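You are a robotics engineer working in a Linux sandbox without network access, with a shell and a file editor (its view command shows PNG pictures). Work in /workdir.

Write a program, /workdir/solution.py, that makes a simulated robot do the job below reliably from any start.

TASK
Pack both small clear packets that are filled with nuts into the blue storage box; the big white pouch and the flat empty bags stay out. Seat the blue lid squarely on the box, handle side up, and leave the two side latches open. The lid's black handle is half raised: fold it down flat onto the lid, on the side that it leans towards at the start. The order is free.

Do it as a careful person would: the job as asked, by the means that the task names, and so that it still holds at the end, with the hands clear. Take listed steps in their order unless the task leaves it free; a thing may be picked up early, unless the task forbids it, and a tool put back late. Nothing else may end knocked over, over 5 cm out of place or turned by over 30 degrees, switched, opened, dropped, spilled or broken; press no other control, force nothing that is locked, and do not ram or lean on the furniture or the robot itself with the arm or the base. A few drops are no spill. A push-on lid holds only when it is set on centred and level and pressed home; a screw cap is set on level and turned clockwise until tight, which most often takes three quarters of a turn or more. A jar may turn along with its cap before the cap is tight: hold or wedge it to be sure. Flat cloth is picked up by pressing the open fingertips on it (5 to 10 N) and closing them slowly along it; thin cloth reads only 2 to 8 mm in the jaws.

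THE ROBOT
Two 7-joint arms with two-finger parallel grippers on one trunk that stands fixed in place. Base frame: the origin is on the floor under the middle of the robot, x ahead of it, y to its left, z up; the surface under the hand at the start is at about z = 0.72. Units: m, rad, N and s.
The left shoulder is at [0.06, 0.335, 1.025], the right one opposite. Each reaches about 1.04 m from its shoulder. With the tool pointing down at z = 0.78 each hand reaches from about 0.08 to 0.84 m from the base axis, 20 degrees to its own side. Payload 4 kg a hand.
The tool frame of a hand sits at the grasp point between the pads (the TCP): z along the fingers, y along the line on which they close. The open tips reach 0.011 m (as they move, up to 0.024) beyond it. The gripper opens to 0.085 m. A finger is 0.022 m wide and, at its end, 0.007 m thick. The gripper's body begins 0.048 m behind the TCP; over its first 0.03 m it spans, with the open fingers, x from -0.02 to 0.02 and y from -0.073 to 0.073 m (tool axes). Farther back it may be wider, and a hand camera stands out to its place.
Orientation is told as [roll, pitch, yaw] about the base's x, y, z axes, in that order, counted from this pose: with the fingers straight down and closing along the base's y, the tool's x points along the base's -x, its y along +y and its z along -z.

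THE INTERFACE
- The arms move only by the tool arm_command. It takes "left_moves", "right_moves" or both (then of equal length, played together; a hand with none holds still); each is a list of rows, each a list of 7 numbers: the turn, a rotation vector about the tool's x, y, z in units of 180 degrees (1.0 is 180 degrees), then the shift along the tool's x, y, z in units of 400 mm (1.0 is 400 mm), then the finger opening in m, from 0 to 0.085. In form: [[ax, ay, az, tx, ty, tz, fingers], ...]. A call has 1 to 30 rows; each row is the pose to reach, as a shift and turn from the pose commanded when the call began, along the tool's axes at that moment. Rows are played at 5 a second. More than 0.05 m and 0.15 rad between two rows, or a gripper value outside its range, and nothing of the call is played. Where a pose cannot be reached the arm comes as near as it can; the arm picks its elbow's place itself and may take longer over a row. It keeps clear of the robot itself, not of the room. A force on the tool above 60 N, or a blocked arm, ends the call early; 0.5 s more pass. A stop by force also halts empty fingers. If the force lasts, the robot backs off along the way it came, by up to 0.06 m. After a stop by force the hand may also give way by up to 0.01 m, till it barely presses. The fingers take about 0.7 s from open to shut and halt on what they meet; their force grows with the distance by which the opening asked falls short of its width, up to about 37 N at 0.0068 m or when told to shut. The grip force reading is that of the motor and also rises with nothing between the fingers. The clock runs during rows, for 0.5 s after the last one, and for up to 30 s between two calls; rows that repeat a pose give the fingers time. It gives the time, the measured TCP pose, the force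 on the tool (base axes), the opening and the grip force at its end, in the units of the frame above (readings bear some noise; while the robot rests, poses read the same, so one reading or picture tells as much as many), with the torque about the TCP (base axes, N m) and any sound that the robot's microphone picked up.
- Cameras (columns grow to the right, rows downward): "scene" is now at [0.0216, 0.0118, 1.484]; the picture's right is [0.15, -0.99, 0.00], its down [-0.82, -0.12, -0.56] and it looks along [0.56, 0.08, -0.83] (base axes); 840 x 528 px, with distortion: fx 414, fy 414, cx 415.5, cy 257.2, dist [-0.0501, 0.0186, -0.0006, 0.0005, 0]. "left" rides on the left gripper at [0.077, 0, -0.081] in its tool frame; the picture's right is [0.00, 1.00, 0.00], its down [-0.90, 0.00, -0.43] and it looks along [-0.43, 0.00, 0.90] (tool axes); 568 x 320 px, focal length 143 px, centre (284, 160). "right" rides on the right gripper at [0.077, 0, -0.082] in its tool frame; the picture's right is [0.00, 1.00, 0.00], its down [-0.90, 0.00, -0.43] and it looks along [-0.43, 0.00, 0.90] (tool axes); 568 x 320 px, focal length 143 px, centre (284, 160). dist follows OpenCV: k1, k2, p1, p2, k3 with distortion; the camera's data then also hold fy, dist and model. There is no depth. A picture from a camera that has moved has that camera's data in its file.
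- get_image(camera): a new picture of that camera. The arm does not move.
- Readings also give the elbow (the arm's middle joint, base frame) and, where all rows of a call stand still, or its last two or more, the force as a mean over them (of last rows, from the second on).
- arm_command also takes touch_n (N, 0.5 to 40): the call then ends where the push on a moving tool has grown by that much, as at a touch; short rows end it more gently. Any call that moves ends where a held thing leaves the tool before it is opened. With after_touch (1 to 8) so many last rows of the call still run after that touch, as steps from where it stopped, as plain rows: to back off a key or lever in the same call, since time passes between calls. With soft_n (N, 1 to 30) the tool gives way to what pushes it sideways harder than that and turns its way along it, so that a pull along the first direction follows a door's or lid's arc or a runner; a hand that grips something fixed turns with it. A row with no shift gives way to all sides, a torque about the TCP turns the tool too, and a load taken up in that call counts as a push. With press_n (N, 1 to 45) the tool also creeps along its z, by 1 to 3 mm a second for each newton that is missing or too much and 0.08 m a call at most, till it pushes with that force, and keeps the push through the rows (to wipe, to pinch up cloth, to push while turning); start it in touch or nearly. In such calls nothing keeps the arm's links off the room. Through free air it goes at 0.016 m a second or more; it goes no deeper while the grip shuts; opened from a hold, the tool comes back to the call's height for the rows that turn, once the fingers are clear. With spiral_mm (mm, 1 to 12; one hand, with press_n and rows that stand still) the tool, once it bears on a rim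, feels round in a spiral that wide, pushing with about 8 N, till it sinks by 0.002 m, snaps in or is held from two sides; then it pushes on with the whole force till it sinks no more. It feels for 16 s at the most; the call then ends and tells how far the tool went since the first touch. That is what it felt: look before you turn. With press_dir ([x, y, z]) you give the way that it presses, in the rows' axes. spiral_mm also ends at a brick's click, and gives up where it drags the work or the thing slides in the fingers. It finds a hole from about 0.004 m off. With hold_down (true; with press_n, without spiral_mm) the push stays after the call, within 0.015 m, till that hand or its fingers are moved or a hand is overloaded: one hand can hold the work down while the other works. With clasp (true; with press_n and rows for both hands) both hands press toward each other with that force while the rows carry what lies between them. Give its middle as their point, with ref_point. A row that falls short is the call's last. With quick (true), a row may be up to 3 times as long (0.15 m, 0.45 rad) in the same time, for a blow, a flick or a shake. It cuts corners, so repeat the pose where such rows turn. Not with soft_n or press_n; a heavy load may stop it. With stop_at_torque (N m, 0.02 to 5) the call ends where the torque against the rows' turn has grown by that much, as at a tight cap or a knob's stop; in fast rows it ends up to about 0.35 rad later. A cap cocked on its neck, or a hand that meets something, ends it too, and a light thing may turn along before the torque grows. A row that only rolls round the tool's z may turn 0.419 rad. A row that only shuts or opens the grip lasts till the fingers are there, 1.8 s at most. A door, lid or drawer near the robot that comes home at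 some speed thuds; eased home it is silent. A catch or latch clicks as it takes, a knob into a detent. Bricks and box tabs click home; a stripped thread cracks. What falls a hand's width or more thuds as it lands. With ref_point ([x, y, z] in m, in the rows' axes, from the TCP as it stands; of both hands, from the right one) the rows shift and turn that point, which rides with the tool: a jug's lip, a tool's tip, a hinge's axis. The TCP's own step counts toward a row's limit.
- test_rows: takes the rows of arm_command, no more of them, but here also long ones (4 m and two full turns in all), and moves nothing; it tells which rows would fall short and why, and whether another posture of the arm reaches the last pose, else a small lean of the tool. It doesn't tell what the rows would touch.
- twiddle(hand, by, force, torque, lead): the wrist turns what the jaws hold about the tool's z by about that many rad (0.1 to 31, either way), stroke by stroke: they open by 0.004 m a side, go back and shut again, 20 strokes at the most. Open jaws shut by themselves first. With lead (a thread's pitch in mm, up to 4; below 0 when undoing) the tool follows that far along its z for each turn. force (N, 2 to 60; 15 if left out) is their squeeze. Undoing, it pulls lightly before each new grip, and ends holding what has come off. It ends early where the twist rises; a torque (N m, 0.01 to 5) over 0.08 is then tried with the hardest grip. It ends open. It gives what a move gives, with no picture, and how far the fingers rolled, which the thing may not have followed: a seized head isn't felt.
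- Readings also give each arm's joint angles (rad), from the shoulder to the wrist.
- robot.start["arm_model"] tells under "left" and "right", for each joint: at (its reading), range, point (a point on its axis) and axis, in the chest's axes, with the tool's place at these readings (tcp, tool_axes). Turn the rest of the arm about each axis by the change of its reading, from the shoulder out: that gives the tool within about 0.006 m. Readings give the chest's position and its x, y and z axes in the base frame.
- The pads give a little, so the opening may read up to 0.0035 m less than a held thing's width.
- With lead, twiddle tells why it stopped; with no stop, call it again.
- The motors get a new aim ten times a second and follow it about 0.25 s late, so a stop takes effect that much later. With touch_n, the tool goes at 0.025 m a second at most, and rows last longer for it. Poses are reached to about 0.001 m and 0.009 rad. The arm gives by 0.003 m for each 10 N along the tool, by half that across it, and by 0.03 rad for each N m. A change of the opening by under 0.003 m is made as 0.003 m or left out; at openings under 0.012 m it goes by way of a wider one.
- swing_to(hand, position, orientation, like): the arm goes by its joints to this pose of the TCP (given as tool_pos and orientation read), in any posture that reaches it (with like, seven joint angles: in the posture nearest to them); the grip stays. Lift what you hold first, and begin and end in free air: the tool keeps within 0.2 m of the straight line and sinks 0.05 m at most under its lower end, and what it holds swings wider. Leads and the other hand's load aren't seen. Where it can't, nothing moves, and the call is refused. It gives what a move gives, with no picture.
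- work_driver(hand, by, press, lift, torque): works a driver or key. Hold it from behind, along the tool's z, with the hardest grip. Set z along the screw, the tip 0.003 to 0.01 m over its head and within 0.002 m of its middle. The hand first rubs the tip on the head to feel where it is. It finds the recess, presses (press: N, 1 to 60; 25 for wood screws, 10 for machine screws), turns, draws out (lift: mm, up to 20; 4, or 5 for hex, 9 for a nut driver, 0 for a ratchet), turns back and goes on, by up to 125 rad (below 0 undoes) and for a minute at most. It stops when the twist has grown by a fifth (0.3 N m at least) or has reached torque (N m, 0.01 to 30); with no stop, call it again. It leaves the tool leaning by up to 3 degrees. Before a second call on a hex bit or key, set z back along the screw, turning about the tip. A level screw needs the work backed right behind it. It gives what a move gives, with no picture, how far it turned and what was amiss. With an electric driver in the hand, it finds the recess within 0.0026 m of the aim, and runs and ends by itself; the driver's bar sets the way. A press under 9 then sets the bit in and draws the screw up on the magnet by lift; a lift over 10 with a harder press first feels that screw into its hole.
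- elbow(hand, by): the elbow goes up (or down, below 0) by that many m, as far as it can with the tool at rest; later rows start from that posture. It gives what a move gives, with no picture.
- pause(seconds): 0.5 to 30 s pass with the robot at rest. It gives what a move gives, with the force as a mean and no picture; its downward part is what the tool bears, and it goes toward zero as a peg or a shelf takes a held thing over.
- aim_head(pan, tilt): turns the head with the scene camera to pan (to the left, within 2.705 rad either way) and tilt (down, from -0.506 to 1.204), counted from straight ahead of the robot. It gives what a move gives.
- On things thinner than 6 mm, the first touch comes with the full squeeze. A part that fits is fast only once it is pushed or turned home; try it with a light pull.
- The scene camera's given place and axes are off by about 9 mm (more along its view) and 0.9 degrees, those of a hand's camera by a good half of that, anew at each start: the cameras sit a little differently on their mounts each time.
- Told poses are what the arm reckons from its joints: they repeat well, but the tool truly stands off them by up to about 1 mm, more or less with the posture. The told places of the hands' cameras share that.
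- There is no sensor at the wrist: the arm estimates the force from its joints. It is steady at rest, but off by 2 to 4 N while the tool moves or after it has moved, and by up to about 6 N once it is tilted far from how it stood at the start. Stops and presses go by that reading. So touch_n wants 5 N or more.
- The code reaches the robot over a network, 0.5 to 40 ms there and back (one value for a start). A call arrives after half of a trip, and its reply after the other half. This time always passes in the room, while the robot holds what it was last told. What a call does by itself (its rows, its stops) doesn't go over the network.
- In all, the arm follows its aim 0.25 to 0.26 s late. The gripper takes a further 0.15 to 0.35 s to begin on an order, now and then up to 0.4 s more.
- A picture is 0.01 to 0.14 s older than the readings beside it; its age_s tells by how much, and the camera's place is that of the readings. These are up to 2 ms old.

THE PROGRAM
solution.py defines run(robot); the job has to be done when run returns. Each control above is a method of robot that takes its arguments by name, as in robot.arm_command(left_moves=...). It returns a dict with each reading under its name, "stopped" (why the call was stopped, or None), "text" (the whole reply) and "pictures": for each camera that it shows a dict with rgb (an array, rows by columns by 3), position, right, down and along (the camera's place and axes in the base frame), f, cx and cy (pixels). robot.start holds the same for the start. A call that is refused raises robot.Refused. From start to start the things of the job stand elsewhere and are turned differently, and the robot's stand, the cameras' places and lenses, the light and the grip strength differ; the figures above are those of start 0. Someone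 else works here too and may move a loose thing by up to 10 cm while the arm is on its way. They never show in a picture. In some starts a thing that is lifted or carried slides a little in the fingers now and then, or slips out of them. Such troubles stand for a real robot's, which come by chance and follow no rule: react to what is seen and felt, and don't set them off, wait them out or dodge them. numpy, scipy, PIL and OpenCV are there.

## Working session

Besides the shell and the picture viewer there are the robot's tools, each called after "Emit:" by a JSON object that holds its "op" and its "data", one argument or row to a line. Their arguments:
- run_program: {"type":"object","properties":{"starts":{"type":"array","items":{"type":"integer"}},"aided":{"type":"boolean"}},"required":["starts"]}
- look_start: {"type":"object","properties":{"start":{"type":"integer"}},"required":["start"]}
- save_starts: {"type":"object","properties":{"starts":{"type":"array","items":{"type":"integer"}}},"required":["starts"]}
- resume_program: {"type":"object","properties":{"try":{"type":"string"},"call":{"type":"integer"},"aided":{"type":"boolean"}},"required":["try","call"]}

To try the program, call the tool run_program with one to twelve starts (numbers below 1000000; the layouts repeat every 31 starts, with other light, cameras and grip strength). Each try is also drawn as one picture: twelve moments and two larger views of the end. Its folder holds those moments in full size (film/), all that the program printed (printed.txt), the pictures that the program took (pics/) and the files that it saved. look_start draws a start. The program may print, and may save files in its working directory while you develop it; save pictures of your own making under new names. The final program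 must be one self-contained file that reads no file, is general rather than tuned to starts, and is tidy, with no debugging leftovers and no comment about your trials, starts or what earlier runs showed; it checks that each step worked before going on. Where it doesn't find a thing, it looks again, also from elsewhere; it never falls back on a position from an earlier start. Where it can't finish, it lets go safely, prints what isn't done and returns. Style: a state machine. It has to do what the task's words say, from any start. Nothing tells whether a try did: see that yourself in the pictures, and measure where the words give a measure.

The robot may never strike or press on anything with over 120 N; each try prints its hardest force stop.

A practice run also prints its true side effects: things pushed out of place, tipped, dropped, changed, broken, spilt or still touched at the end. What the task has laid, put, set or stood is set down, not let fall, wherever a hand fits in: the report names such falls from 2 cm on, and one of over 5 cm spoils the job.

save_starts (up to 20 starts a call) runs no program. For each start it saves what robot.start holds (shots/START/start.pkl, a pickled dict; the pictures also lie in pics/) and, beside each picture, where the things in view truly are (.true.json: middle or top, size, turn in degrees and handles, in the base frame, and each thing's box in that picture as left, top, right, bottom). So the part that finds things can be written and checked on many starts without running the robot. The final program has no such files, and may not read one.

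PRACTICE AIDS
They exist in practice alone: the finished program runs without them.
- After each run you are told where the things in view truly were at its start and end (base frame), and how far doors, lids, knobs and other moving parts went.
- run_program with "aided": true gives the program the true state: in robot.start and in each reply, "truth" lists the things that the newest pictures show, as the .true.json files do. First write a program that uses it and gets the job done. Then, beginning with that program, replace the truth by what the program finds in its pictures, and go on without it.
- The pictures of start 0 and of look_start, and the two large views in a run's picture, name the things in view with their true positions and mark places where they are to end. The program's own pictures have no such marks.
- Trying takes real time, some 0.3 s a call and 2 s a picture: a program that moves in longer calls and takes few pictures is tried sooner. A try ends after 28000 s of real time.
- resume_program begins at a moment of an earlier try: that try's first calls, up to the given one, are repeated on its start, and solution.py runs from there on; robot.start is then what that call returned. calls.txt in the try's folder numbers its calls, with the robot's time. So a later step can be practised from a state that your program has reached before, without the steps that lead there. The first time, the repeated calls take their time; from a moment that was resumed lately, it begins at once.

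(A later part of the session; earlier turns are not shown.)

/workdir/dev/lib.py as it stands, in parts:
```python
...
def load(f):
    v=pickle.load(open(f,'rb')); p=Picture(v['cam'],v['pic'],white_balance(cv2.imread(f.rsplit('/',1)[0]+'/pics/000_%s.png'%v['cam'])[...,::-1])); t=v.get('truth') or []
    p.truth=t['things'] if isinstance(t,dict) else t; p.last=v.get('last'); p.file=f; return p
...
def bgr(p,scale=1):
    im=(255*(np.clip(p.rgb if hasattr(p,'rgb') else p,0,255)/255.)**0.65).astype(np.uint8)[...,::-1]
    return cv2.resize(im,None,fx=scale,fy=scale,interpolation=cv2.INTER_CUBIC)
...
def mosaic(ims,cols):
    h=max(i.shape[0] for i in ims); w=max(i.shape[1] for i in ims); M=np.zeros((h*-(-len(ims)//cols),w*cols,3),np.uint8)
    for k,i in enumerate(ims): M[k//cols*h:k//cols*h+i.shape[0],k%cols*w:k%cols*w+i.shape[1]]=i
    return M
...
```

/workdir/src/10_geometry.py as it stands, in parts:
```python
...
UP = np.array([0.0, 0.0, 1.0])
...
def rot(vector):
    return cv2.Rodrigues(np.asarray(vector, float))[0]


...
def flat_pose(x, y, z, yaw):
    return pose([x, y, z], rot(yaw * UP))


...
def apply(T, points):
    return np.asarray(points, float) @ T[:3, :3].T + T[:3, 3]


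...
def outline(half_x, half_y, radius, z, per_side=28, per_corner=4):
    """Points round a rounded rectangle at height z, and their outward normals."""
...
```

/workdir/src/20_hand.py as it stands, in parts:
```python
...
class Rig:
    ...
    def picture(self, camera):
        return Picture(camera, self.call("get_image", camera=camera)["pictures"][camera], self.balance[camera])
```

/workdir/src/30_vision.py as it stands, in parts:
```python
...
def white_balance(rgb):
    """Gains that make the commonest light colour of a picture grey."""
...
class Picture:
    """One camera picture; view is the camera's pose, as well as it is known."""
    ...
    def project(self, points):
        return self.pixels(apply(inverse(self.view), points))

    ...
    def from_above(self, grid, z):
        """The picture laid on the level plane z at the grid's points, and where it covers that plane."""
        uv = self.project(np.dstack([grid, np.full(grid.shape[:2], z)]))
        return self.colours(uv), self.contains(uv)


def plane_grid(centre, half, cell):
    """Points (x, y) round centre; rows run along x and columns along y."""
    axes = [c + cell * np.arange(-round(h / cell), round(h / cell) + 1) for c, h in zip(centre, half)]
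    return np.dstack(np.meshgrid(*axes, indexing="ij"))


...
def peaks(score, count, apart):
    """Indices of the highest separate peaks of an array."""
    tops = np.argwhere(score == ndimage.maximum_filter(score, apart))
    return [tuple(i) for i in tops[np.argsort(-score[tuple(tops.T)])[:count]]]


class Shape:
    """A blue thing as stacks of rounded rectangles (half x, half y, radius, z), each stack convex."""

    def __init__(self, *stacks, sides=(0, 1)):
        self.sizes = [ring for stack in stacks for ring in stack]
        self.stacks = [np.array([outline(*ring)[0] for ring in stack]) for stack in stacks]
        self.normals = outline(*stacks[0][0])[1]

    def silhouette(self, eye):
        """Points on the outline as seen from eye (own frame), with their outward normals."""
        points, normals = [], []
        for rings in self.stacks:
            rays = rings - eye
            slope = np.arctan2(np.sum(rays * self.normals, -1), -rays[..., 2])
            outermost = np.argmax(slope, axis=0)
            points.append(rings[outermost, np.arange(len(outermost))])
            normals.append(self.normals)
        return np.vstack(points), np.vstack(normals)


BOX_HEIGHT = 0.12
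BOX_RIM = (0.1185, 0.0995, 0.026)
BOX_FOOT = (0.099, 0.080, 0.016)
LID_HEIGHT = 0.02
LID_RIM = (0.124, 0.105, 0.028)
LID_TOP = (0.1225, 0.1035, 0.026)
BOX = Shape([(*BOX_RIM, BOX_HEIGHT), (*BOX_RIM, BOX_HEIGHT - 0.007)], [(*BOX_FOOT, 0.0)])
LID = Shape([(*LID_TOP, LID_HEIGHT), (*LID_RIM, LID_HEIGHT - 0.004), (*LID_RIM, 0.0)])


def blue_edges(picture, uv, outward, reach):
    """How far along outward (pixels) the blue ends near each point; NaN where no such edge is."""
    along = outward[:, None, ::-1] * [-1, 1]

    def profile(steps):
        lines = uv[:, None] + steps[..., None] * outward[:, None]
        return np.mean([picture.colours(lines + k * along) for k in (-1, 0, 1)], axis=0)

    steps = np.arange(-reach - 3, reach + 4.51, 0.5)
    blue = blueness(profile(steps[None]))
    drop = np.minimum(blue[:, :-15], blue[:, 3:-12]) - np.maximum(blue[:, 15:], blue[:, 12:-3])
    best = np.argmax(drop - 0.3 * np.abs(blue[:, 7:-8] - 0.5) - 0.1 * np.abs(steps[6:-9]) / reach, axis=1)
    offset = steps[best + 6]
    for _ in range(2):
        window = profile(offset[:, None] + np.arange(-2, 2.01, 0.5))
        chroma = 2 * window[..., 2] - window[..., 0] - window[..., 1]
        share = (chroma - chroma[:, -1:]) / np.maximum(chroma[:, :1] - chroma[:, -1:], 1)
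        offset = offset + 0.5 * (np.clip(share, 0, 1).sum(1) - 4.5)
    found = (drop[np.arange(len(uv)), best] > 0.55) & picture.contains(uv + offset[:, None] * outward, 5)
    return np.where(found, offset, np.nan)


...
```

View /workdir/pics/a.png

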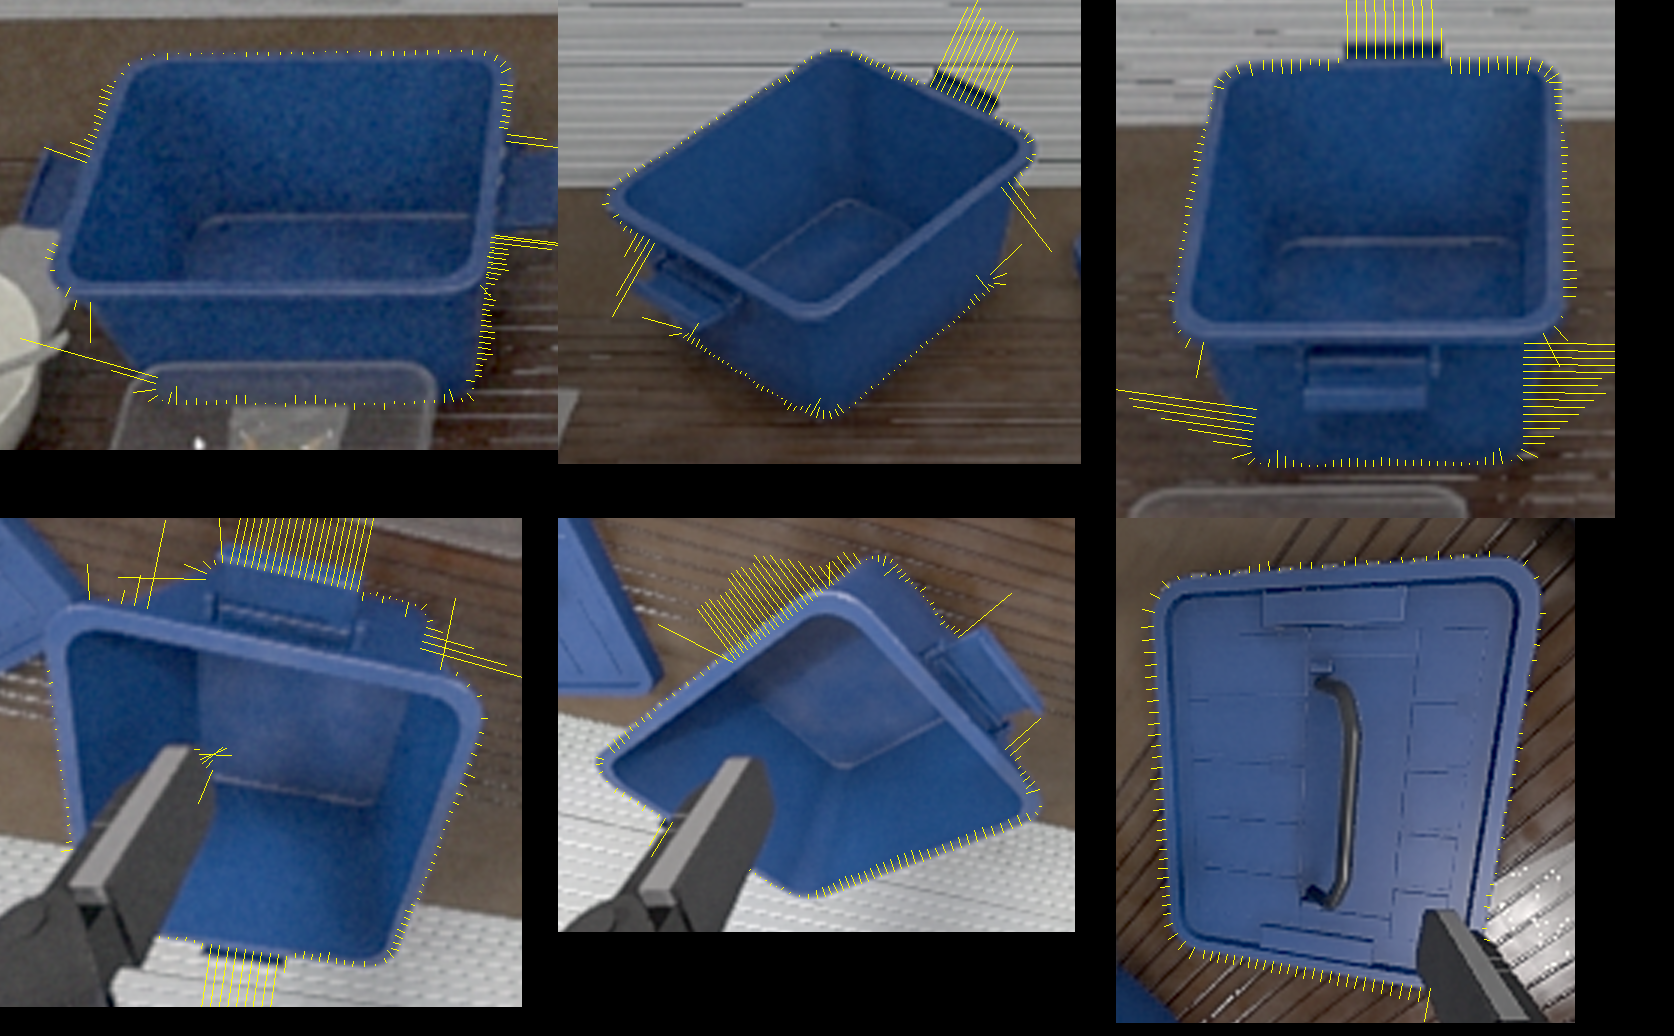

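```bash
cd /workdir && python3 - <<'E'
s=open('src/30_vision.py').read()
a=s.index('class Shape'); b=s.index('def blue_edges')
s=s[:a]+'''class Shape:
    """A blue thing as a stack of rounded rectangles (half x, half y, radius, z), the top one first."""

    def __init__(self, *sizes, skip=0.0):
        """The outline is not used within skip of the middle of the short sides."""
        self.sizes = sizes
        top, normals = outline(*sizes[0])
        plain = np.abs(top[:, 1]) >= skip
        self.rings, self.normals = np.array([outline(*size)[0][plain] for size in sizes]), normals[plain]

    def silhouette(self, eye):
        """Points on the outline as seen from eye (own frame), with their outward normals."""
        rays = self.rings - eye
        outermost = np.argmax(np.arctan2(np.sum(rays * self.normals, -1), -rays[..., 2]), axis=0)
        return self.rings[outermost, np.arange(len(outermost))], self.normals


# Box and lid have their origin in the middle of their foot, and x along their long sides.
BOX_HEIGHT = 0.12
BOX_RIM = (0.1185, 0.0995, 0.0256)
BOX_FOOT = (0.0952, 0.0762, 0.016)
LID_HEIGHT = 0.016
LID_RIM = (0.124, 0.105, 0.0263)
LID_TOP = (0.1228, 0.1041, 0.026)
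BOX = Shape((*BOX_RIM, BOX_HEIGHT), (*BOX_RIM, BOX_HEIGHT - 0.0065), (*BOX_FOOT, 0.0), skip=0.04)
LID = Shape((*LID_TOP, LID_HEIGHT), (*LID_RIM, 0.0))


'''+s[b:]
open('src/30_vision.py','w').write(s)
E
cd dev; python3 t1.py | grep -v "lid 0" | cut -c1-75 | awk '/runs/{printf "\n%s\n",$0; next}{print}' | grep -v "^$" | head -42; cat > t5.py <<'E'
from lib import *
ims=[]
for d in sorted(glob.glob('/workdir/runs/007_*')):
    ps=[load(f) for f in sorted(glob.glob(d+'/v*.pkl'))]
    pk=[t for t in ps[0].truth if t['name']=='nut packet']; tz=[t for t in ps[0].truth if t['name']=='torn zip bag']
    row=[]
    for k,t in enumerate(pk):
        g=plane_grid(t['centre'][:2],(0.09,0.09),0.001)
        for p in (ps[0],ps[1+k]): row.append(bgr(p.from_above(g,t['centre'][2])[0]))
    ims+=row
cv2.imwrite('/workdir/pics/a.png',mosaic(ims,8))
E
python3 t5.py
```

```text
/workdir/runs/007_start1
  scene box [0.91 0.18 0.34 0.16]  -3.4   0.8  -0.0 yaw   0.3 tilt  0.0 0.4
  scene lid [1.   0.45 0.45 0.47]  -1.1   1.1   0.4 yaw   0.0 tilt  0.4 0.4
   left box 0.94   4.1   3.5  -0.2 yaw  -0.1 tilt  0.0 [ 1.   0.9 -1.8] [-0
   left box 0.92  -1.5   0.3  -0.3 yaw  -0.1 tilt  0.0 [ 5.2  4.8 -1. ] [-0
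   left box 0.79  -1.7   0.4  -0.2 yaw  -0.0 tilt  0.0 [ 5.4  4.9 -1.2] [-0
   right box 0.90  -1.3   0.2  -0.1 yaw  -0.0 tilt  0.0 [-0.4  2.5 10.7] [ 
/workdir/runs/007_start13
  scene box [0.95 0.38 0.32 0.37] -19.3  -1.9  -0.1 yaw   0.2 tilt  0.0 0.4
  scene lid [1.   0.38 0.38 0.36] -17.3  -3.0   0.0 yaw   0.4 tilt  0.5 0.4
   left box 0.88  -3.8   1.3  -0.2 yaw  -0.1 tilt  0.0 [ 1.4  2.2 -0.7] [ 0
   left box 0.98   0.4   0.2  -0.2 yaw  -0.2 tilt  0.0 [ 1.6 -1.3 -2.2] [ 0
   left box 0.80   0.1   0.1  -0.2 yaw  -0.1 tilt  0.0 [ 1.5 -1.1 -2.2] [ 0
   right box 0.97   0.2  -0.4  -0.9 yaw  -0.1 tilt  0.0 [-1.3  0.4 -7.4] [ 
/workdir/runs/007_start17
  scene box [0.98 0.41 0.42 0.14]  10.4   4.4   0.0 yaw   0.8 tilt  0.0 0.4
  scene lid [1.   0.45 0.45 0.39]  10.1   2.0   0.0 yaw   0.6 tilt  0.4 0.4
   left box 0.79  -1.1   3.9   0.2 yaw   0.9 tilt  0.0 [-0.4 -1.2  3.8] [ 0
   left box 0.96  -1.1  -0.7   0.3 yaw   0.8 tilt  0.0 [ 4.1 -2.6  4.2] [-0
   left box 0.93  -0.9  -0.4   0.2 yaw   0.7 tilt  0.1 [ 3.6 -3.1  4.1] [-0
   right box 0.96  -1.3  -0.3   0.1 yaw   0.6 tilt  0.1 [2.4 1.9 5.6] [ 0.1
/workdir/runs/007_start29
  scene box [0.93 0.3  0.32 0.19]   7.7  -7.4  -0.0 yaw   0.2 tilt  0.0 0.4
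  scene lid [0.94 0.94 0.38 0.36]   6.6  -8.5   0.0 yaw  -0.2 tilt  0.1 0.4
   left box 0.76   6.2   1.6   0.5 yaw   0.0 tilt  0.0 [ 1.8 -2.2 10.5] [ 0
   left box 0.79   1.1  -0.7   0.4 yaw   0.0 tilt  0.0 [ 4.4  1.5 12.1] [-0
   left box 0.71   0.8  -0.6   0.4 yaw   0.1 tilt  0.0 [ 4.5  1.9 12.1] [-0
   right lid 1.00  -0.6  -0.5   0.2 yaw  -0.4 tilt  0.2 [ 2.  -2.3 -1.2] [ 
   right box 0.72   0.0  -0.7  -0.0 yaw  -0.1 tilt  0.0 [ 2.2 -2.4 -1.8] [ 
/workdir/runs/007_start4
  scene box [1.   1.   0.23 0.18]   2.7  -5.9  -0.0 yaw   0.7 tilt  0.0 0.4
  scene lid [1.   0.41 0.25 0.39]   6.5  -4.8  -0.9 yaw   0.2 tilt  0.5 0.4
   left box 0.84  -2.3   5.5  -0.1 yaw   0.3 tilt  0.0 [ 2.3 -1.5 -0.6] [ 0
   left box 0.93   0.5   0.6   0.1 yaw   0.2 tilt  0.0 [ 5.9 -5.2 -0.8] [ 0
   left box 0.72   0.5   0.5   0.1 yaw   0.2 tilt  0.1 [ 5.6 -5.4 -0.7] [ 0
   right box 1.00   0.6   0.4  -0.3 yaw   0.2 tilt  0.1 [-0.3 -2.1 -2.6] [ 
/workdir/runs/007_start5
  scene box [1.   1.   0.43 0.36]  12.2  -6.4   0.1 yaw  -0.8 tilt  0.0 0.4
  scene lid [1.   0.41 1.   0.21]   3.9  -8.0   0.6 yaw  -0.8 tilt  0.4 0.4
   left box 0.61   7.6  -0.0  -0.1 yaw  -0.2 tilt  0.0 [ 0.2 -0.8 -2.4] [0.
   left box 0.88   1.2  -0.8  -0.4 yaw  -0.1 tilt  0.1 [ 2.4  4.7 -3.3] [-0
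   left box 0.77  -0.0  -0.9  -0.3 yaw  -0.1 tilt  0.1 [ 2.8  5.1 -4.3] [-0
```

View /workdir/pics/a.png

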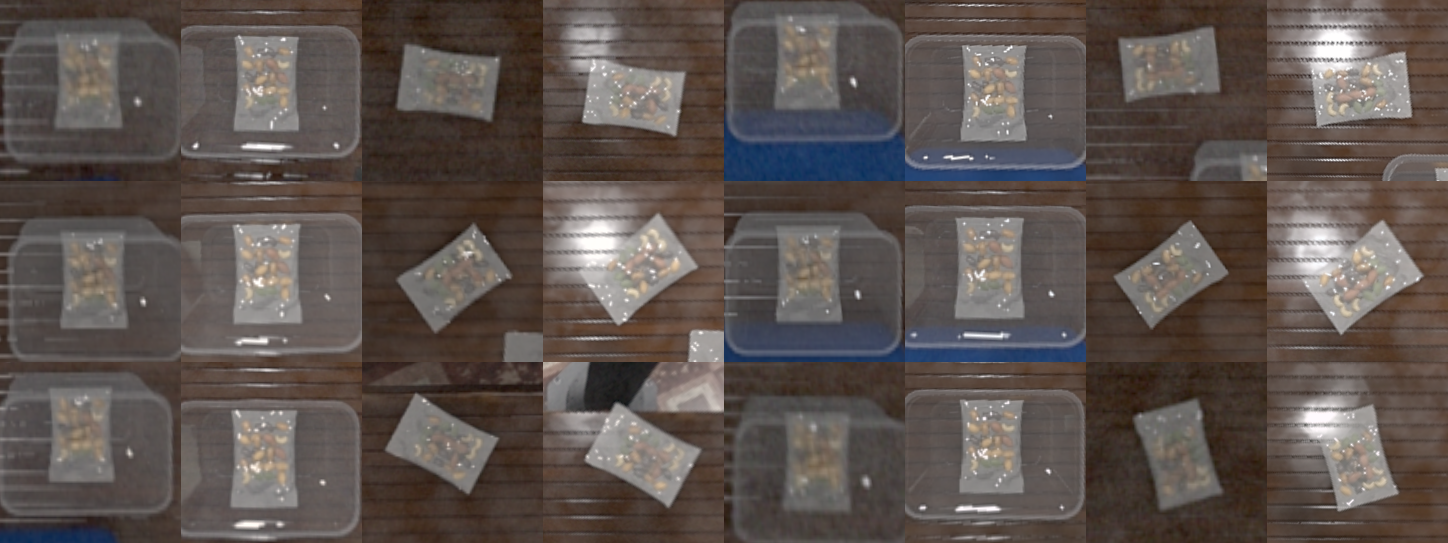

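```bash
cd /workdir && cat > src/40_packets.py <<'E'
PACKET_HALF = (0.0475, 0.0325)    # a packet's x runs along its length
Packet = namedtuple("Packet", "place contrast nuts feat")


def find_packets(picture, z, centre, half, cell=0.002):
    """Packets near the level z, best first: pale patches of a packet's size with nut colours in them."""
    grid = plane_grid(centre, np.add(half, 0.08), cell)
    colours, covered = picture.from_above(grid, z)
    colours = cv2.medianBlur(colours, 3)
    pale = np.log(colours.min(-1) + 10)
    patch = plane_grid((0, 0), (0.075, 0.075), cell)
    yaws = np.arange(0, np.pi, np.pi / 24)
    contrast = np.zeros((len(yaws), *pale.shape), np.float32)
    for k, yaw in enumerate(yaws):
        local = patch @ rot(yaw * UP)[:2, :2]
        for axis, sign in itertools.product((0, 1), (-1, 1)):
            out = sign * local[..., axis] - PACKET_HALF[axis] + 0.002
            beside = np.abs(local[..., 1 - axis]) < PACKET_HALF[1 - axis] - 0.003
            inner, outer = beside & (out < 0) & (out > -0.02), beside & (out > 0) & (out < 0.012)
            step = cv2.filter2D(pale, -1, (inner / inner.sum() - outer / outer.sum()).astype(np.float32))
            contrast[k] += np.tanh(step / 0.4) / 4
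    contrast[:, np.any(np.abs(grid - centre) > half, axis=-1) | ~covered] = -1
    best = contrast.max(0)
    found = []
    for i, j in peaks(best, 30, round(0.05 / cell)):
        place = flat_pose(*grid[i, j], z, yaws[np.argmax(contrast[:, i, j])])
        found.append(Packet(place, best[i, j], 0, nut_colours(picture, place)))
    return found


def nut_colours(picture, place):
    grid = plane_grid((0, 0), (0.046, 0.032), 0.002)
    colours = picture.colours(picture.project(apply(place, np.dstack([grid, np.zeros(grid.shape[:2])]))))
    colours = cv2.GaussianBlur(colours, (0, 0), 1.0)
    film = np.median(colours.min(-1)) + 10
    core = colours[6:-6, 5:-5].reshape(-1, 3) / film
    ends = np.vstack([colours[2:4, 4:-4], colours[-4:-2, 4:-4]]).reshape(-1, 3) / film
    r, g, b = core.T
    lit = b > 0.6
    y=(g-b)*lit
    return [np.mean(y), np.percentile(y,85), np.std(g - b), np.std(r - g), np.median(ends[:,0]-ends[:,2]), np.median(np.abs(ends[:,0]-ends[:,2])), lit.mean(), np.std(np.minimum(b,1.3))]


E
cd dev; cat > t6.py <<'E'
from lib import *
import json
rows=[]
def do(p,truth,tag,centre,half):
    pk=[t['centre'] for t in truth if t['name']=='nut packet']
    got=set()
    for c in find_packets(p,0.735,centre,half):
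        if c.contrast<0.25: continue
        d=[np.hypot(*(c.place[:2,3]-q[:2])) for q in pk]; pos=min(d+[9])<0.04
        if pos: got.add(int(np.argmin(d)))
        near=min(truth,key=lambda t:np.hypot(*(c.place[:2,3]-t['centre'][:2])))
        nm=near['name'] if np.hypot(*(c.place[:2,3]-near['centre'][:2]))<0.07 else '?'
        rows.append((pos,p.camera,tag,nm,c.place[:2,3].round(2),c.contrast,*c.feat))
    if p.camera=='scene' and len(got)<len(pk): print('missed',tag,[q for i,q in enumerate(pk) if i not in got])
for s in range(31):
    st=pickle.load(open(f'/workdir/shots/{s}/start.pkl','rb')); d=st['pictures']['scene']
    do(Picture('scene',d,white_balance(d['rgb'])),json.load(open(f'/workdir/shots/{s}/pics/000_scene.true.json'))['things'],s,(0.62,0.03),(0.4,0.5))
for d in sorted(glob.glob('/workdir/runs/007_*')):
    ps=[load(f) for f in sorted(glob.glob(d+'/v*.pkl'))]
    do(ps[0],ps[0].truth,d[-7:],(0.62,0.03),(0.4,0.5))
    for k,t in enumerate([t for t in ps[0].truth if t['name']=='nut packet']): do(ps[1+k],ps[0].truth,d[-7:],t['centre'][:2],(0.13,0.13))
pickle.dump(rows,open('rows.pkl','wb'))
import collections
G=collections.defaultdict(list)
for r in rows: G[(r[0],r[1],r[3] if not r[0] else '')].append(r[5:])
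print('contrast ymean y85 sd(g-b) sd(r-g) ends |ends| lit sdb')
for k,v in sorted(G.items()):
    v=np.array(v); print(k,len(v),'\n   min',v.min(0).round(2),'\n   max',v.max(0).round(2))
E
time python3 t6.py
```

```text
missed 15 [[0.601, 0.089, 0.75]]
contrast ymean y85 sd(g-b) sd(r-g) ends |ends| lit sdb
(np.False_, 'left', '?') 87 
   min [ 0.25 -0.92 -0.14  0.01  0.02 -0.96  0.07  0.48  0.06] 
   max [0.82 0.21 0.35 0.54 0.33 0.7  0.96 1.   0.41]
(np.False_, 'left', 'nut packet') 20 
   min [ 0.39 -0.    0.03  0.02  0.02 -0.07  0.1   0.57  0.18] 
   max [0.75 0.12 0.2  0.11 0.15 0.52 0.52 1.   0.41]
(np.False_, 'left', 'small zip bag') 7 
   min [0.41 0.02 0.02 0.   0.01 0.06 0.06 0.65 0.06] 
   max [0.99 0.08 0.21 0.11 0.19 0.47 0.47 1.   0.39]
(np.False_, 'left', 'storage box') 1 
   min [ 0.27 -1.65 -1.55  0.21  0.16 -1.6   1.6   1.    0.  ] 
   max [ 0.27 -1.65 -1.55  0.21  0.16 -1.6   1.6   1.    0.  ]
(np.False_, 'scene', '?') 729 
   min [ 0.43 -1.76 -1.59  0.    0.   -2.74  0.01  0.38  0.  ] 
   max [0.99 0.27 0.71 0.55 0.32 0.81 2.74 1.   0.45]
(np.False_, 'scene', 'bowl') 14 
   min [0.56 0.08 0.1  0.01 0.01 0.11 0.11 0.86 0.09] 
   max [0.69 0.11 0.14 0.03 0.02 0.14 0.14 1.   0.27]
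(np.False_, 'scene', 'flour scoop') 1 
   min [0.74 0.   0.01 0.01 0.02 0.09 0.09 0.7  0.43] 
   max [0.74 0.   0.01 0.01 0.02 0.09 0.09 0.7  0.43]
(np.False_, 'scene', 'kitchen scale tare button') 9 
   min [ 0.52  0.06  0.17  0.07  0.07 -0.03  0.01  0.53  0.24] 
   max [0.63 0.1  0.21 0.1  0.22 0.25 0.25 1.   0.41]
(np.False_, 'scene', 'left box latch') 6 
   min [ 0.55 -0.2   0.03  0.05  0.01  0.03  0.04  0.67  0.16] 
   max [0.68 0.05 0.14 0.22 0.09 0.05 0.15 1.   0.22]
(np.False_, 'scene', 'nut packet') 52 
   min [ 0.44 -0.16  0.01  0.02  0.02 -0.2   0.04  0.54  0.09] 
   max [0.74 0.16 0.28 0.18 0.11 0.65 0.65 1.   0.43]
(np.False_, 'scene', 'right box latch') 1 
   min [ 0.61 -0.03  0.02  0.11  0.04 -0.34  0.34  0.86  0.15] 
   max [ 0.61 -0.03  0.02  0.11  0.04 -0.34  0.34  0.86  0.15]
(np.False_, 'scene', 'small zip bag') 130 
   min [ 0.5   0.01  0.02  0.    0.   -0.    0.02  0.66  0.02] 
   max [0.99 0.03 0.16 0.09 0.08 0.08 0.08 1.   0.28]
(np.False_, 'scene', 'spoon') 13 
   min [0.52 0.07 0.1  0.01 0.01 0.06 0.06 0.84 0.14] 
   max [0.77 0.09 0.12 0.03 0.02 0.14 0.14 0.99 0.32]
(np.False_, 'scene', 'storage box') 59 
   min [ 0.46 -1.87 -1.66  0.07  0.04 -2.79  0.15  0.72  0.  ] 
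   max [ 0.84 -0.02  0.02  0.51  0.25 -0.15  2.79  1.    0.32]
(np.False_, 'scene', 'storage box handle') 1 
   min [ 0.54 -0.27  0.    0.31  0.14 -0.38  0.38  1.    0.23] 
   max [ 0.54 -0.27  0.    0.31  0.14 -0.38  0.38  1.    0.23]
(np.False_, 'scene', 'storage box lid') 1 
   min [ 0.5  -0.3  -0.01  0.32  0.15 -0.92  0.92  1.    0.22] 
   max [ 0.5  -0.3  -0.01  0.32  0.15 -0.92  0.92  1.    0.22]
(np.False_, 'scene', 'torn zip bag') 13 
   min [0.95 0.   0.02 0.   0.01 0.04 0.04 0.93 0.11] 
   max [0.98 0.02 0.03 0.07 0.04 0.06 0.06 0.99 0.16]
(np.True_, 'left', '') 17 
   min [0.65 0.02 0.05 0.03 0.03 0.02 0.02 0.86 0.08] 
   max [0.97 0.12 0.2  0.08 0.07 0.11 0.11 1.   0.24]
(np.True_, 'scene', '') 81 
   min [ 0.52 -0.09  0.01  0.03  0.04 -0.18  0.01  0.66  0.08] 
   max [0.99 0.15 0.22 0.18 0.1  0.13 0.52 1.   0.26]
real	0m43.804s
user	0m43.505s
sys	0m0.362s
```

```bash
cd /workdir && ls -la . src dev runs && cat src/10_geometry.py src/20_hand.py
```

```text
.:
total 48
drwxr-xr-x  8 agent agent  4096 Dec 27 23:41 .
drwxr-xr-x 22 root  root   4096 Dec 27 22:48 ..
drwxr-xr-x  2 agent agent  4096 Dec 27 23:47 dev
drwxr-xr-x  2 agent agent  4096 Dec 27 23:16 pics
drwxr-xr-x 12 agent agent  4096 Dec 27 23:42 runs
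drwxr-xr-x 33 agent agent  4096 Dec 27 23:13 shots
-rw-r--r--  1 agent agent 10248 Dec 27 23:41 solution.py
drwxr-xr-x  2 agent agent  4096 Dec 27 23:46 src
drwxr-xr-x  3 agent agent  4096 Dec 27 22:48 start0
-rw-r--r--  1 agent agent   611 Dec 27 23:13 summ.py

dev:
total 312
drwxr-xr-x 2 agent agent   4096 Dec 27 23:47 .
drwxr-xr-x 8 agent agent   4096 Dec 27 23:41 ..
-rw-r--r-- 1 agent agent   2854 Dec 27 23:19 base.py
-rw-r--r-- 1 agent agent   1140 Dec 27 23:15 ex1.py
-rw-r--r-- 1 agent agent   1990 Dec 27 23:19 ex2.py
-rw-r--r-- 1 agent agent   1783 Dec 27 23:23 ex3.py
-rw-r--r-- 1 agent agent   1369 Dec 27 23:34 ex4.py
-rw-r--r-- 1 agent agent   1757 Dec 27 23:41 ex5.py
-rw-r--r-- 1 agent agent   1684 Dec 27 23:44 lib.py
-rw-r--r-- 1 agent agent    749 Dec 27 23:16 mont.py
-rw-r--r-- 1 agent agent 249455 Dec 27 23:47 rows.pkl
-rw-r--r-- 1 agent agent   1173 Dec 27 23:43 t1.py
-rw-r--r-- 1 agent agent    385 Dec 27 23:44 t2.py
-rw-r--r-- 1 agent agent   1103 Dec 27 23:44 t3.py
-rw-r--r-- 1 agent agent   3413 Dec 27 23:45 t4.py
-rw-r--r-- 1 agent agent    494 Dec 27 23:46 t5.py
-rw-r--r-- 1 agent agent   1625 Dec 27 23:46 t6.py
-rw-r--r-- 1 agent agent   1095 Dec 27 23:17 util.py

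runs:
total 48
drwxr-xr-x 12 agent agent 4096 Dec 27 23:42 .
drwxr-xr-x  8 agent agent 4096 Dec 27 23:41 ..
drwxr-xr-x  4 agent agent 4096 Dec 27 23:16 003_start0
drwxr-xr-x  4 agent agent 4096 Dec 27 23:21 004_start24
drwxr-xr-x  4 agent agent 4096 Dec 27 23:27 005_start24
drwxr-xr-x  4 agent agent 4096 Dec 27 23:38 006_start24
drwxr-xr-x  4 agent agent 4096 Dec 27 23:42 007_start1
drwxr-xr-x  4 agent agent 4096 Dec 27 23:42 007_start13
drwxr-xr-x  4 agent agent 4096 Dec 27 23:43 007_start17
drwxr-xr-x  4 agent agent 4096 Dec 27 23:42 007_start29
drwxr-xr-x  4 agent agent 4096 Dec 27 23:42 007_start4
drwxr-xr-x  4 agent agent 4096 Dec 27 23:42 007_start5

src:
total 36
drwxr-xr-x 2 agent agent  4096 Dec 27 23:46 .
drwxr-xr-x 8 agent agent  4096 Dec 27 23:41 ..
-rw-r--r-- 1 agent agent  3242 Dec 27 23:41 10_geometry.py
-rw-r--r-- 1 agent agent  5383 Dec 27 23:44 20_hand.py
-rw-r--r-- 1 agent agent 10387 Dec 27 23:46 30_vision.py
-rw-r--r-- 1 agent agent  2211 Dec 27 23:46 40_packets.py
import itertools
from collections import namedtuple

import cv2
import numpy as np
from scipy import ndimage
from scipy.spatial.transform import Rotation

# ---------------------------------------------------------------- geometry
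# A pose is a 4 x 4 matrix in the base frame.  Units: m, rad, N.

TABLE_Z = 0.72
UP = np.array([0.0, 0.0, 1.0])
TOOL_DOWN = np.diag([-1.0, 1.0, -1.0])


def unit(v):
    return np.asarray(v, float) / np.linalg.norm(v, axis=-1, keepdims=True)


def rot(vector):
    return cv2.Rodrigues(np.asarray(vector, float))[0]


def rotvec(matrix):
    return Rotation.from_matrix(matrix).as_rotvec()


def wrap(angle, period=2 * np.pi):
    return (angle + period / 2) % period - period / 2


def pose(position, axes=np.eye(3)):
    T = np.eye(4)
    T[:3, :3], T[:3, 3] = axes, position
    return T


def flat_pose(x, y, z, yaw):
    return pose([x, y, z], rot(yaw * UP))


def inverse(T):
    return pose(-T[:3, :3].T @ T[:3, 3], T[:3, :3].T)


def apply(T, points):
    return np.asarray(points, float) @ T[:3, :3].T + T[:3, 3]


def shifted(T, shift):
    """T moved along the base's axes."""
    return pose(T[:3, 3] + shift, T[:3, :3])


def at_height(T, z):
    return shifted(T, (z - T[2, 3]) * UP)


def nudged(T, step):
    """T moved and turned along its own axes."""
    return T @ pose(step[:3], rot(step[3:]))


def yaw_of(T):
    return np.arctan2(T[1, 0], T[0, 0])


def tilt_of(T):
    return np.arccos(min(1.0, abs(T[2, 2])))


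def gap(A, B):
    """Distance and angle between two poses."""
    return np.linalg.norm(A[:3, 3] - B[:3, 3]), np.linalg.norm(rotvec(A[:3, :3].T @ B[:3, :3]))


def heading(azimuth):
    return np.array([np.cos(azimuth), np.sin(azimuth)])


def tool_axes(yaw, lean=(0.0, 0.0)):
    """Fingers down, turned by yaw, then leant to point along the level vector lean (rad)."""
    return rot([lean[1], -lean[0], 0.0]) @ rot(yaw * UP) @ TOOL_DOWN


def yaw_and_lean(T):
    """The inverse of tool_axes."""
    z = T[:3, 2]
    lean = z[:2] / max(np.hypot(*z[:2]), 1e-9) * np.arccos(np.clip(-z[2], -1, 1))
    return yaw_of(rot([-lean[1], lean[0], 0.0]) @ T[:3, :3] @ TOOL_DOWN), lean


def outline_distance(x, y, half_x, half_y, radius):
    """Signed distance from a rounded rectangle, negative inside."""
    a, b = np.abs(x) - half_x + radius, np.abs(y) - half_y + radius
    return np.hypot(np.maximum(a, 0), np.maximum(b, 0)) + np.minimum(np.maximum(a, b), 0) - radius


def outline(half_x, half_y, radius, z, per_side=28, per_corner=4):
    """Points round a rounded rectangle at height z, and their outward normals."""
    points, normals = [], []
    corners = [np.array([sx * (half_x - radius), sy * (half_y - radius)])
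               for sx, sy in ((1, -1), (1, 1), (-1, 1), (-1, -1))]
    for side in range(4):
        a, b = corners[side], corners[(side + 1) % 4]
        spots = [(a + (b - a) * t, side) for t in np.linspace(0, 1, per_side)]
        spots += [(b, side + (k + 1) / (per_corner + 1)) for k in range(per_corner)]
        for centre, quarter in spots:
            normal = heading(quarter * np.pi / 2)
            points.append([*(centre + radius * normal), z])
            normals.append([*normal, 0.0])
    return np.array(points), np.array(normals)


# ---------------------------------------------------------------- arms

class Trouble(Exception):
    """A step did not go as planned."""


class Hand:
    """One arm: its readings, its reach and its moves."""

    ROLL_STOP = -0.25        # roll at which the last joint has its stop
    PARK = (0.33, 0.47, 1.02)

    def __init__(self, rig, side):
        self.rig, self.side = rig, side
        self.sign = 1 if side == "left" else -1
        model = rig.robot.start["arm_model"][side]
        points = np.array(model["point"])
        self.shoulder = points[1] + rig.robot.start["chest position"]
        self.length = np.linalg.norm(points[3] - points[1]) + np.linalg.norm(points[5] - points[3])
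        self.wrist_to_tcp = np.linalg.norm(points[5] - model["tcp"])
        self.opening = 0.085

    def reading(self, name):
        return self.rig.last[f"{self.side}_{name}"]

    @property
    def tool(self):
        turn = Rotation.from_euler("xyz", self.reading("orientation")).as_matrix()
        return pose(self.reading("tool_pos"), turn @ TOOL_DOWN)

    def slack(self, T):
        """How much farther the wrist could stretch at the pose T."""
        return self.length - np.linalg.norm(T[:3, 3] - self.wrist_to_tcp * T[:3, 2] - self.shoulder)

    def bearing(self, position):
        return np.arctan2(position[1] - self.shoulder[1], position[0] - self.shoulder[0])

    def roll(self, T):
        """The tool's turn from the wrist's stop, 0 to 2 pi; near pi the camera is on the far side."""
        bearing = self.bearing(T[:3, 3] - self.wrist_to_tcp * T[:3, 2])
        return (self.sign * (yaw_and_lean(T)[0] - bearing) - self.ROLL_STOP) % (2 * np.pi)

    def roll_room(self, T):
        return np.pi - abs(self.roll(T) - np.pi)

    def turn(self, A, B):
        """The change of yaw from A to B that does not pass the wrist's stop."""
        short = wrap(yaw_and_lean(B)[0] - yaw_and_lean(A)[0])
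        return short + 2 * np.pi * round((self.sign * (self.roll(B) - self.roll(A)) - short) / (2 * np.pi))

    def between(self, A, B, stride, level=False):
        """Poses from A to B; with level the hand turns about the vertical, so its load stays level."""
        (yaw, lean_a), lean_b = yaw_and_lean(A), yaw_and_lean(B)[1]
        distance, angle = gap(A, B)
        turn = self.turn(A, B) if angle > 0.3 else wrap(yaw_and_lean(B)[0] - yaw)
        spin = turn if level else 0.0
        lean_b = rot(-spin * UP)[:2, :2] @ lean_b
        sweep = np.hypot(turn, np.linalg.norm(lean_b - lean_a))
        count = int(np.ceil(max(distance / stride, sweep / min(0.125, 5 * stride), 1)))
        return [pose(A[:3, 3] + t * (B[:3, 3] - A[:3, 3]),
                     rot(t * spin * UP) @ tool_axes(yaw + t * (turn - spin), lean_a + t * (lean_b - lean_a)))
                for t in np.arange(1, count + 1) / count]

    def route(self, goals, stride=0.04, level=False):
        poses = [self.tool]
        for goal in goals:
            poses += self.between(poses[-1], goal, stride, level)
        return poses[1:]

    def rows(self, poses):
        start = inverse(self.tool)
        return {f"{self.side}_moves": [[*(rotvec(S[:3, :3]) / np.pi).tolist(), *(S[:3, 3] / 0.4).tolist(), self.opening]
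                                       for S in (start @ T for T in poses)]}

    def play(self, poses, **options):
        """Runs through the poses; returns why the arm stopped early, or None."""
        for first in range(0, len(poses), 30):
            stopped = self.rig.call("arm_command", **self.rows(poses[first:first + 30]), **options)["stopped"]
            if stopped:
                return stopped
        return None

    def go(self, *goals, stride=0.04, level=False):
        """A move through free air, which has to arrive."""
        stopped = self.play(self.route(goals, stride, level))
        distance, angle = gap(self.tool, goals[-1])
        if stopped or distance > 0.015 or angle > 0.06:
            raise Trouble(f"the {self.side} hand did not arrive: {stopped or 'out of reach'}")

    def feel(self, *goals, force=6.0, stride=0.005):
        """A slow move that ends at a touch; returns why it ended early, or None."""
        return self.play(self.route(goals, stride), touch_n=force)

    def grip(self, opening):
        self.opening = float(opening)
        self.rig.call("arm_command", **{f"{self.side}_moves": [[0.0] * 6 + [self.opening]] * 2})
        return self.reading("grip_width")

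    def park_pose(self):
        position = np.array(self.PARK) * [1, self.sign, 1]
        return pose(position, tool_axes(self.bearing(position) + self.sign * 1.0))


class Rig:
    """The robot, with its newest readings."""

    def __init__(self, robot):
        self.robot, self.last = robot, robot.start
        self.hands = [Hand(self, "left"), Hand(self, "right")]
        self.balance = {camera: white_balance(data["rgb"]) for camera, data in robot.start["pictures"].items()}

    def call(self, name, **arguments):
        try:
            reply = getattr(self.robot, name)(**arguments)
        except self.robot.Refused as refusal:
            raise Trouble(f"{name} was refused: {refusal}")
        if "left_tool_pos" in reply:
            self.last = reply
        return reply

    def picture(self, camera):
        return Picture(camera, self.call("get_image", camera=camera)["pictures"][camera], self.balance[camera])
```

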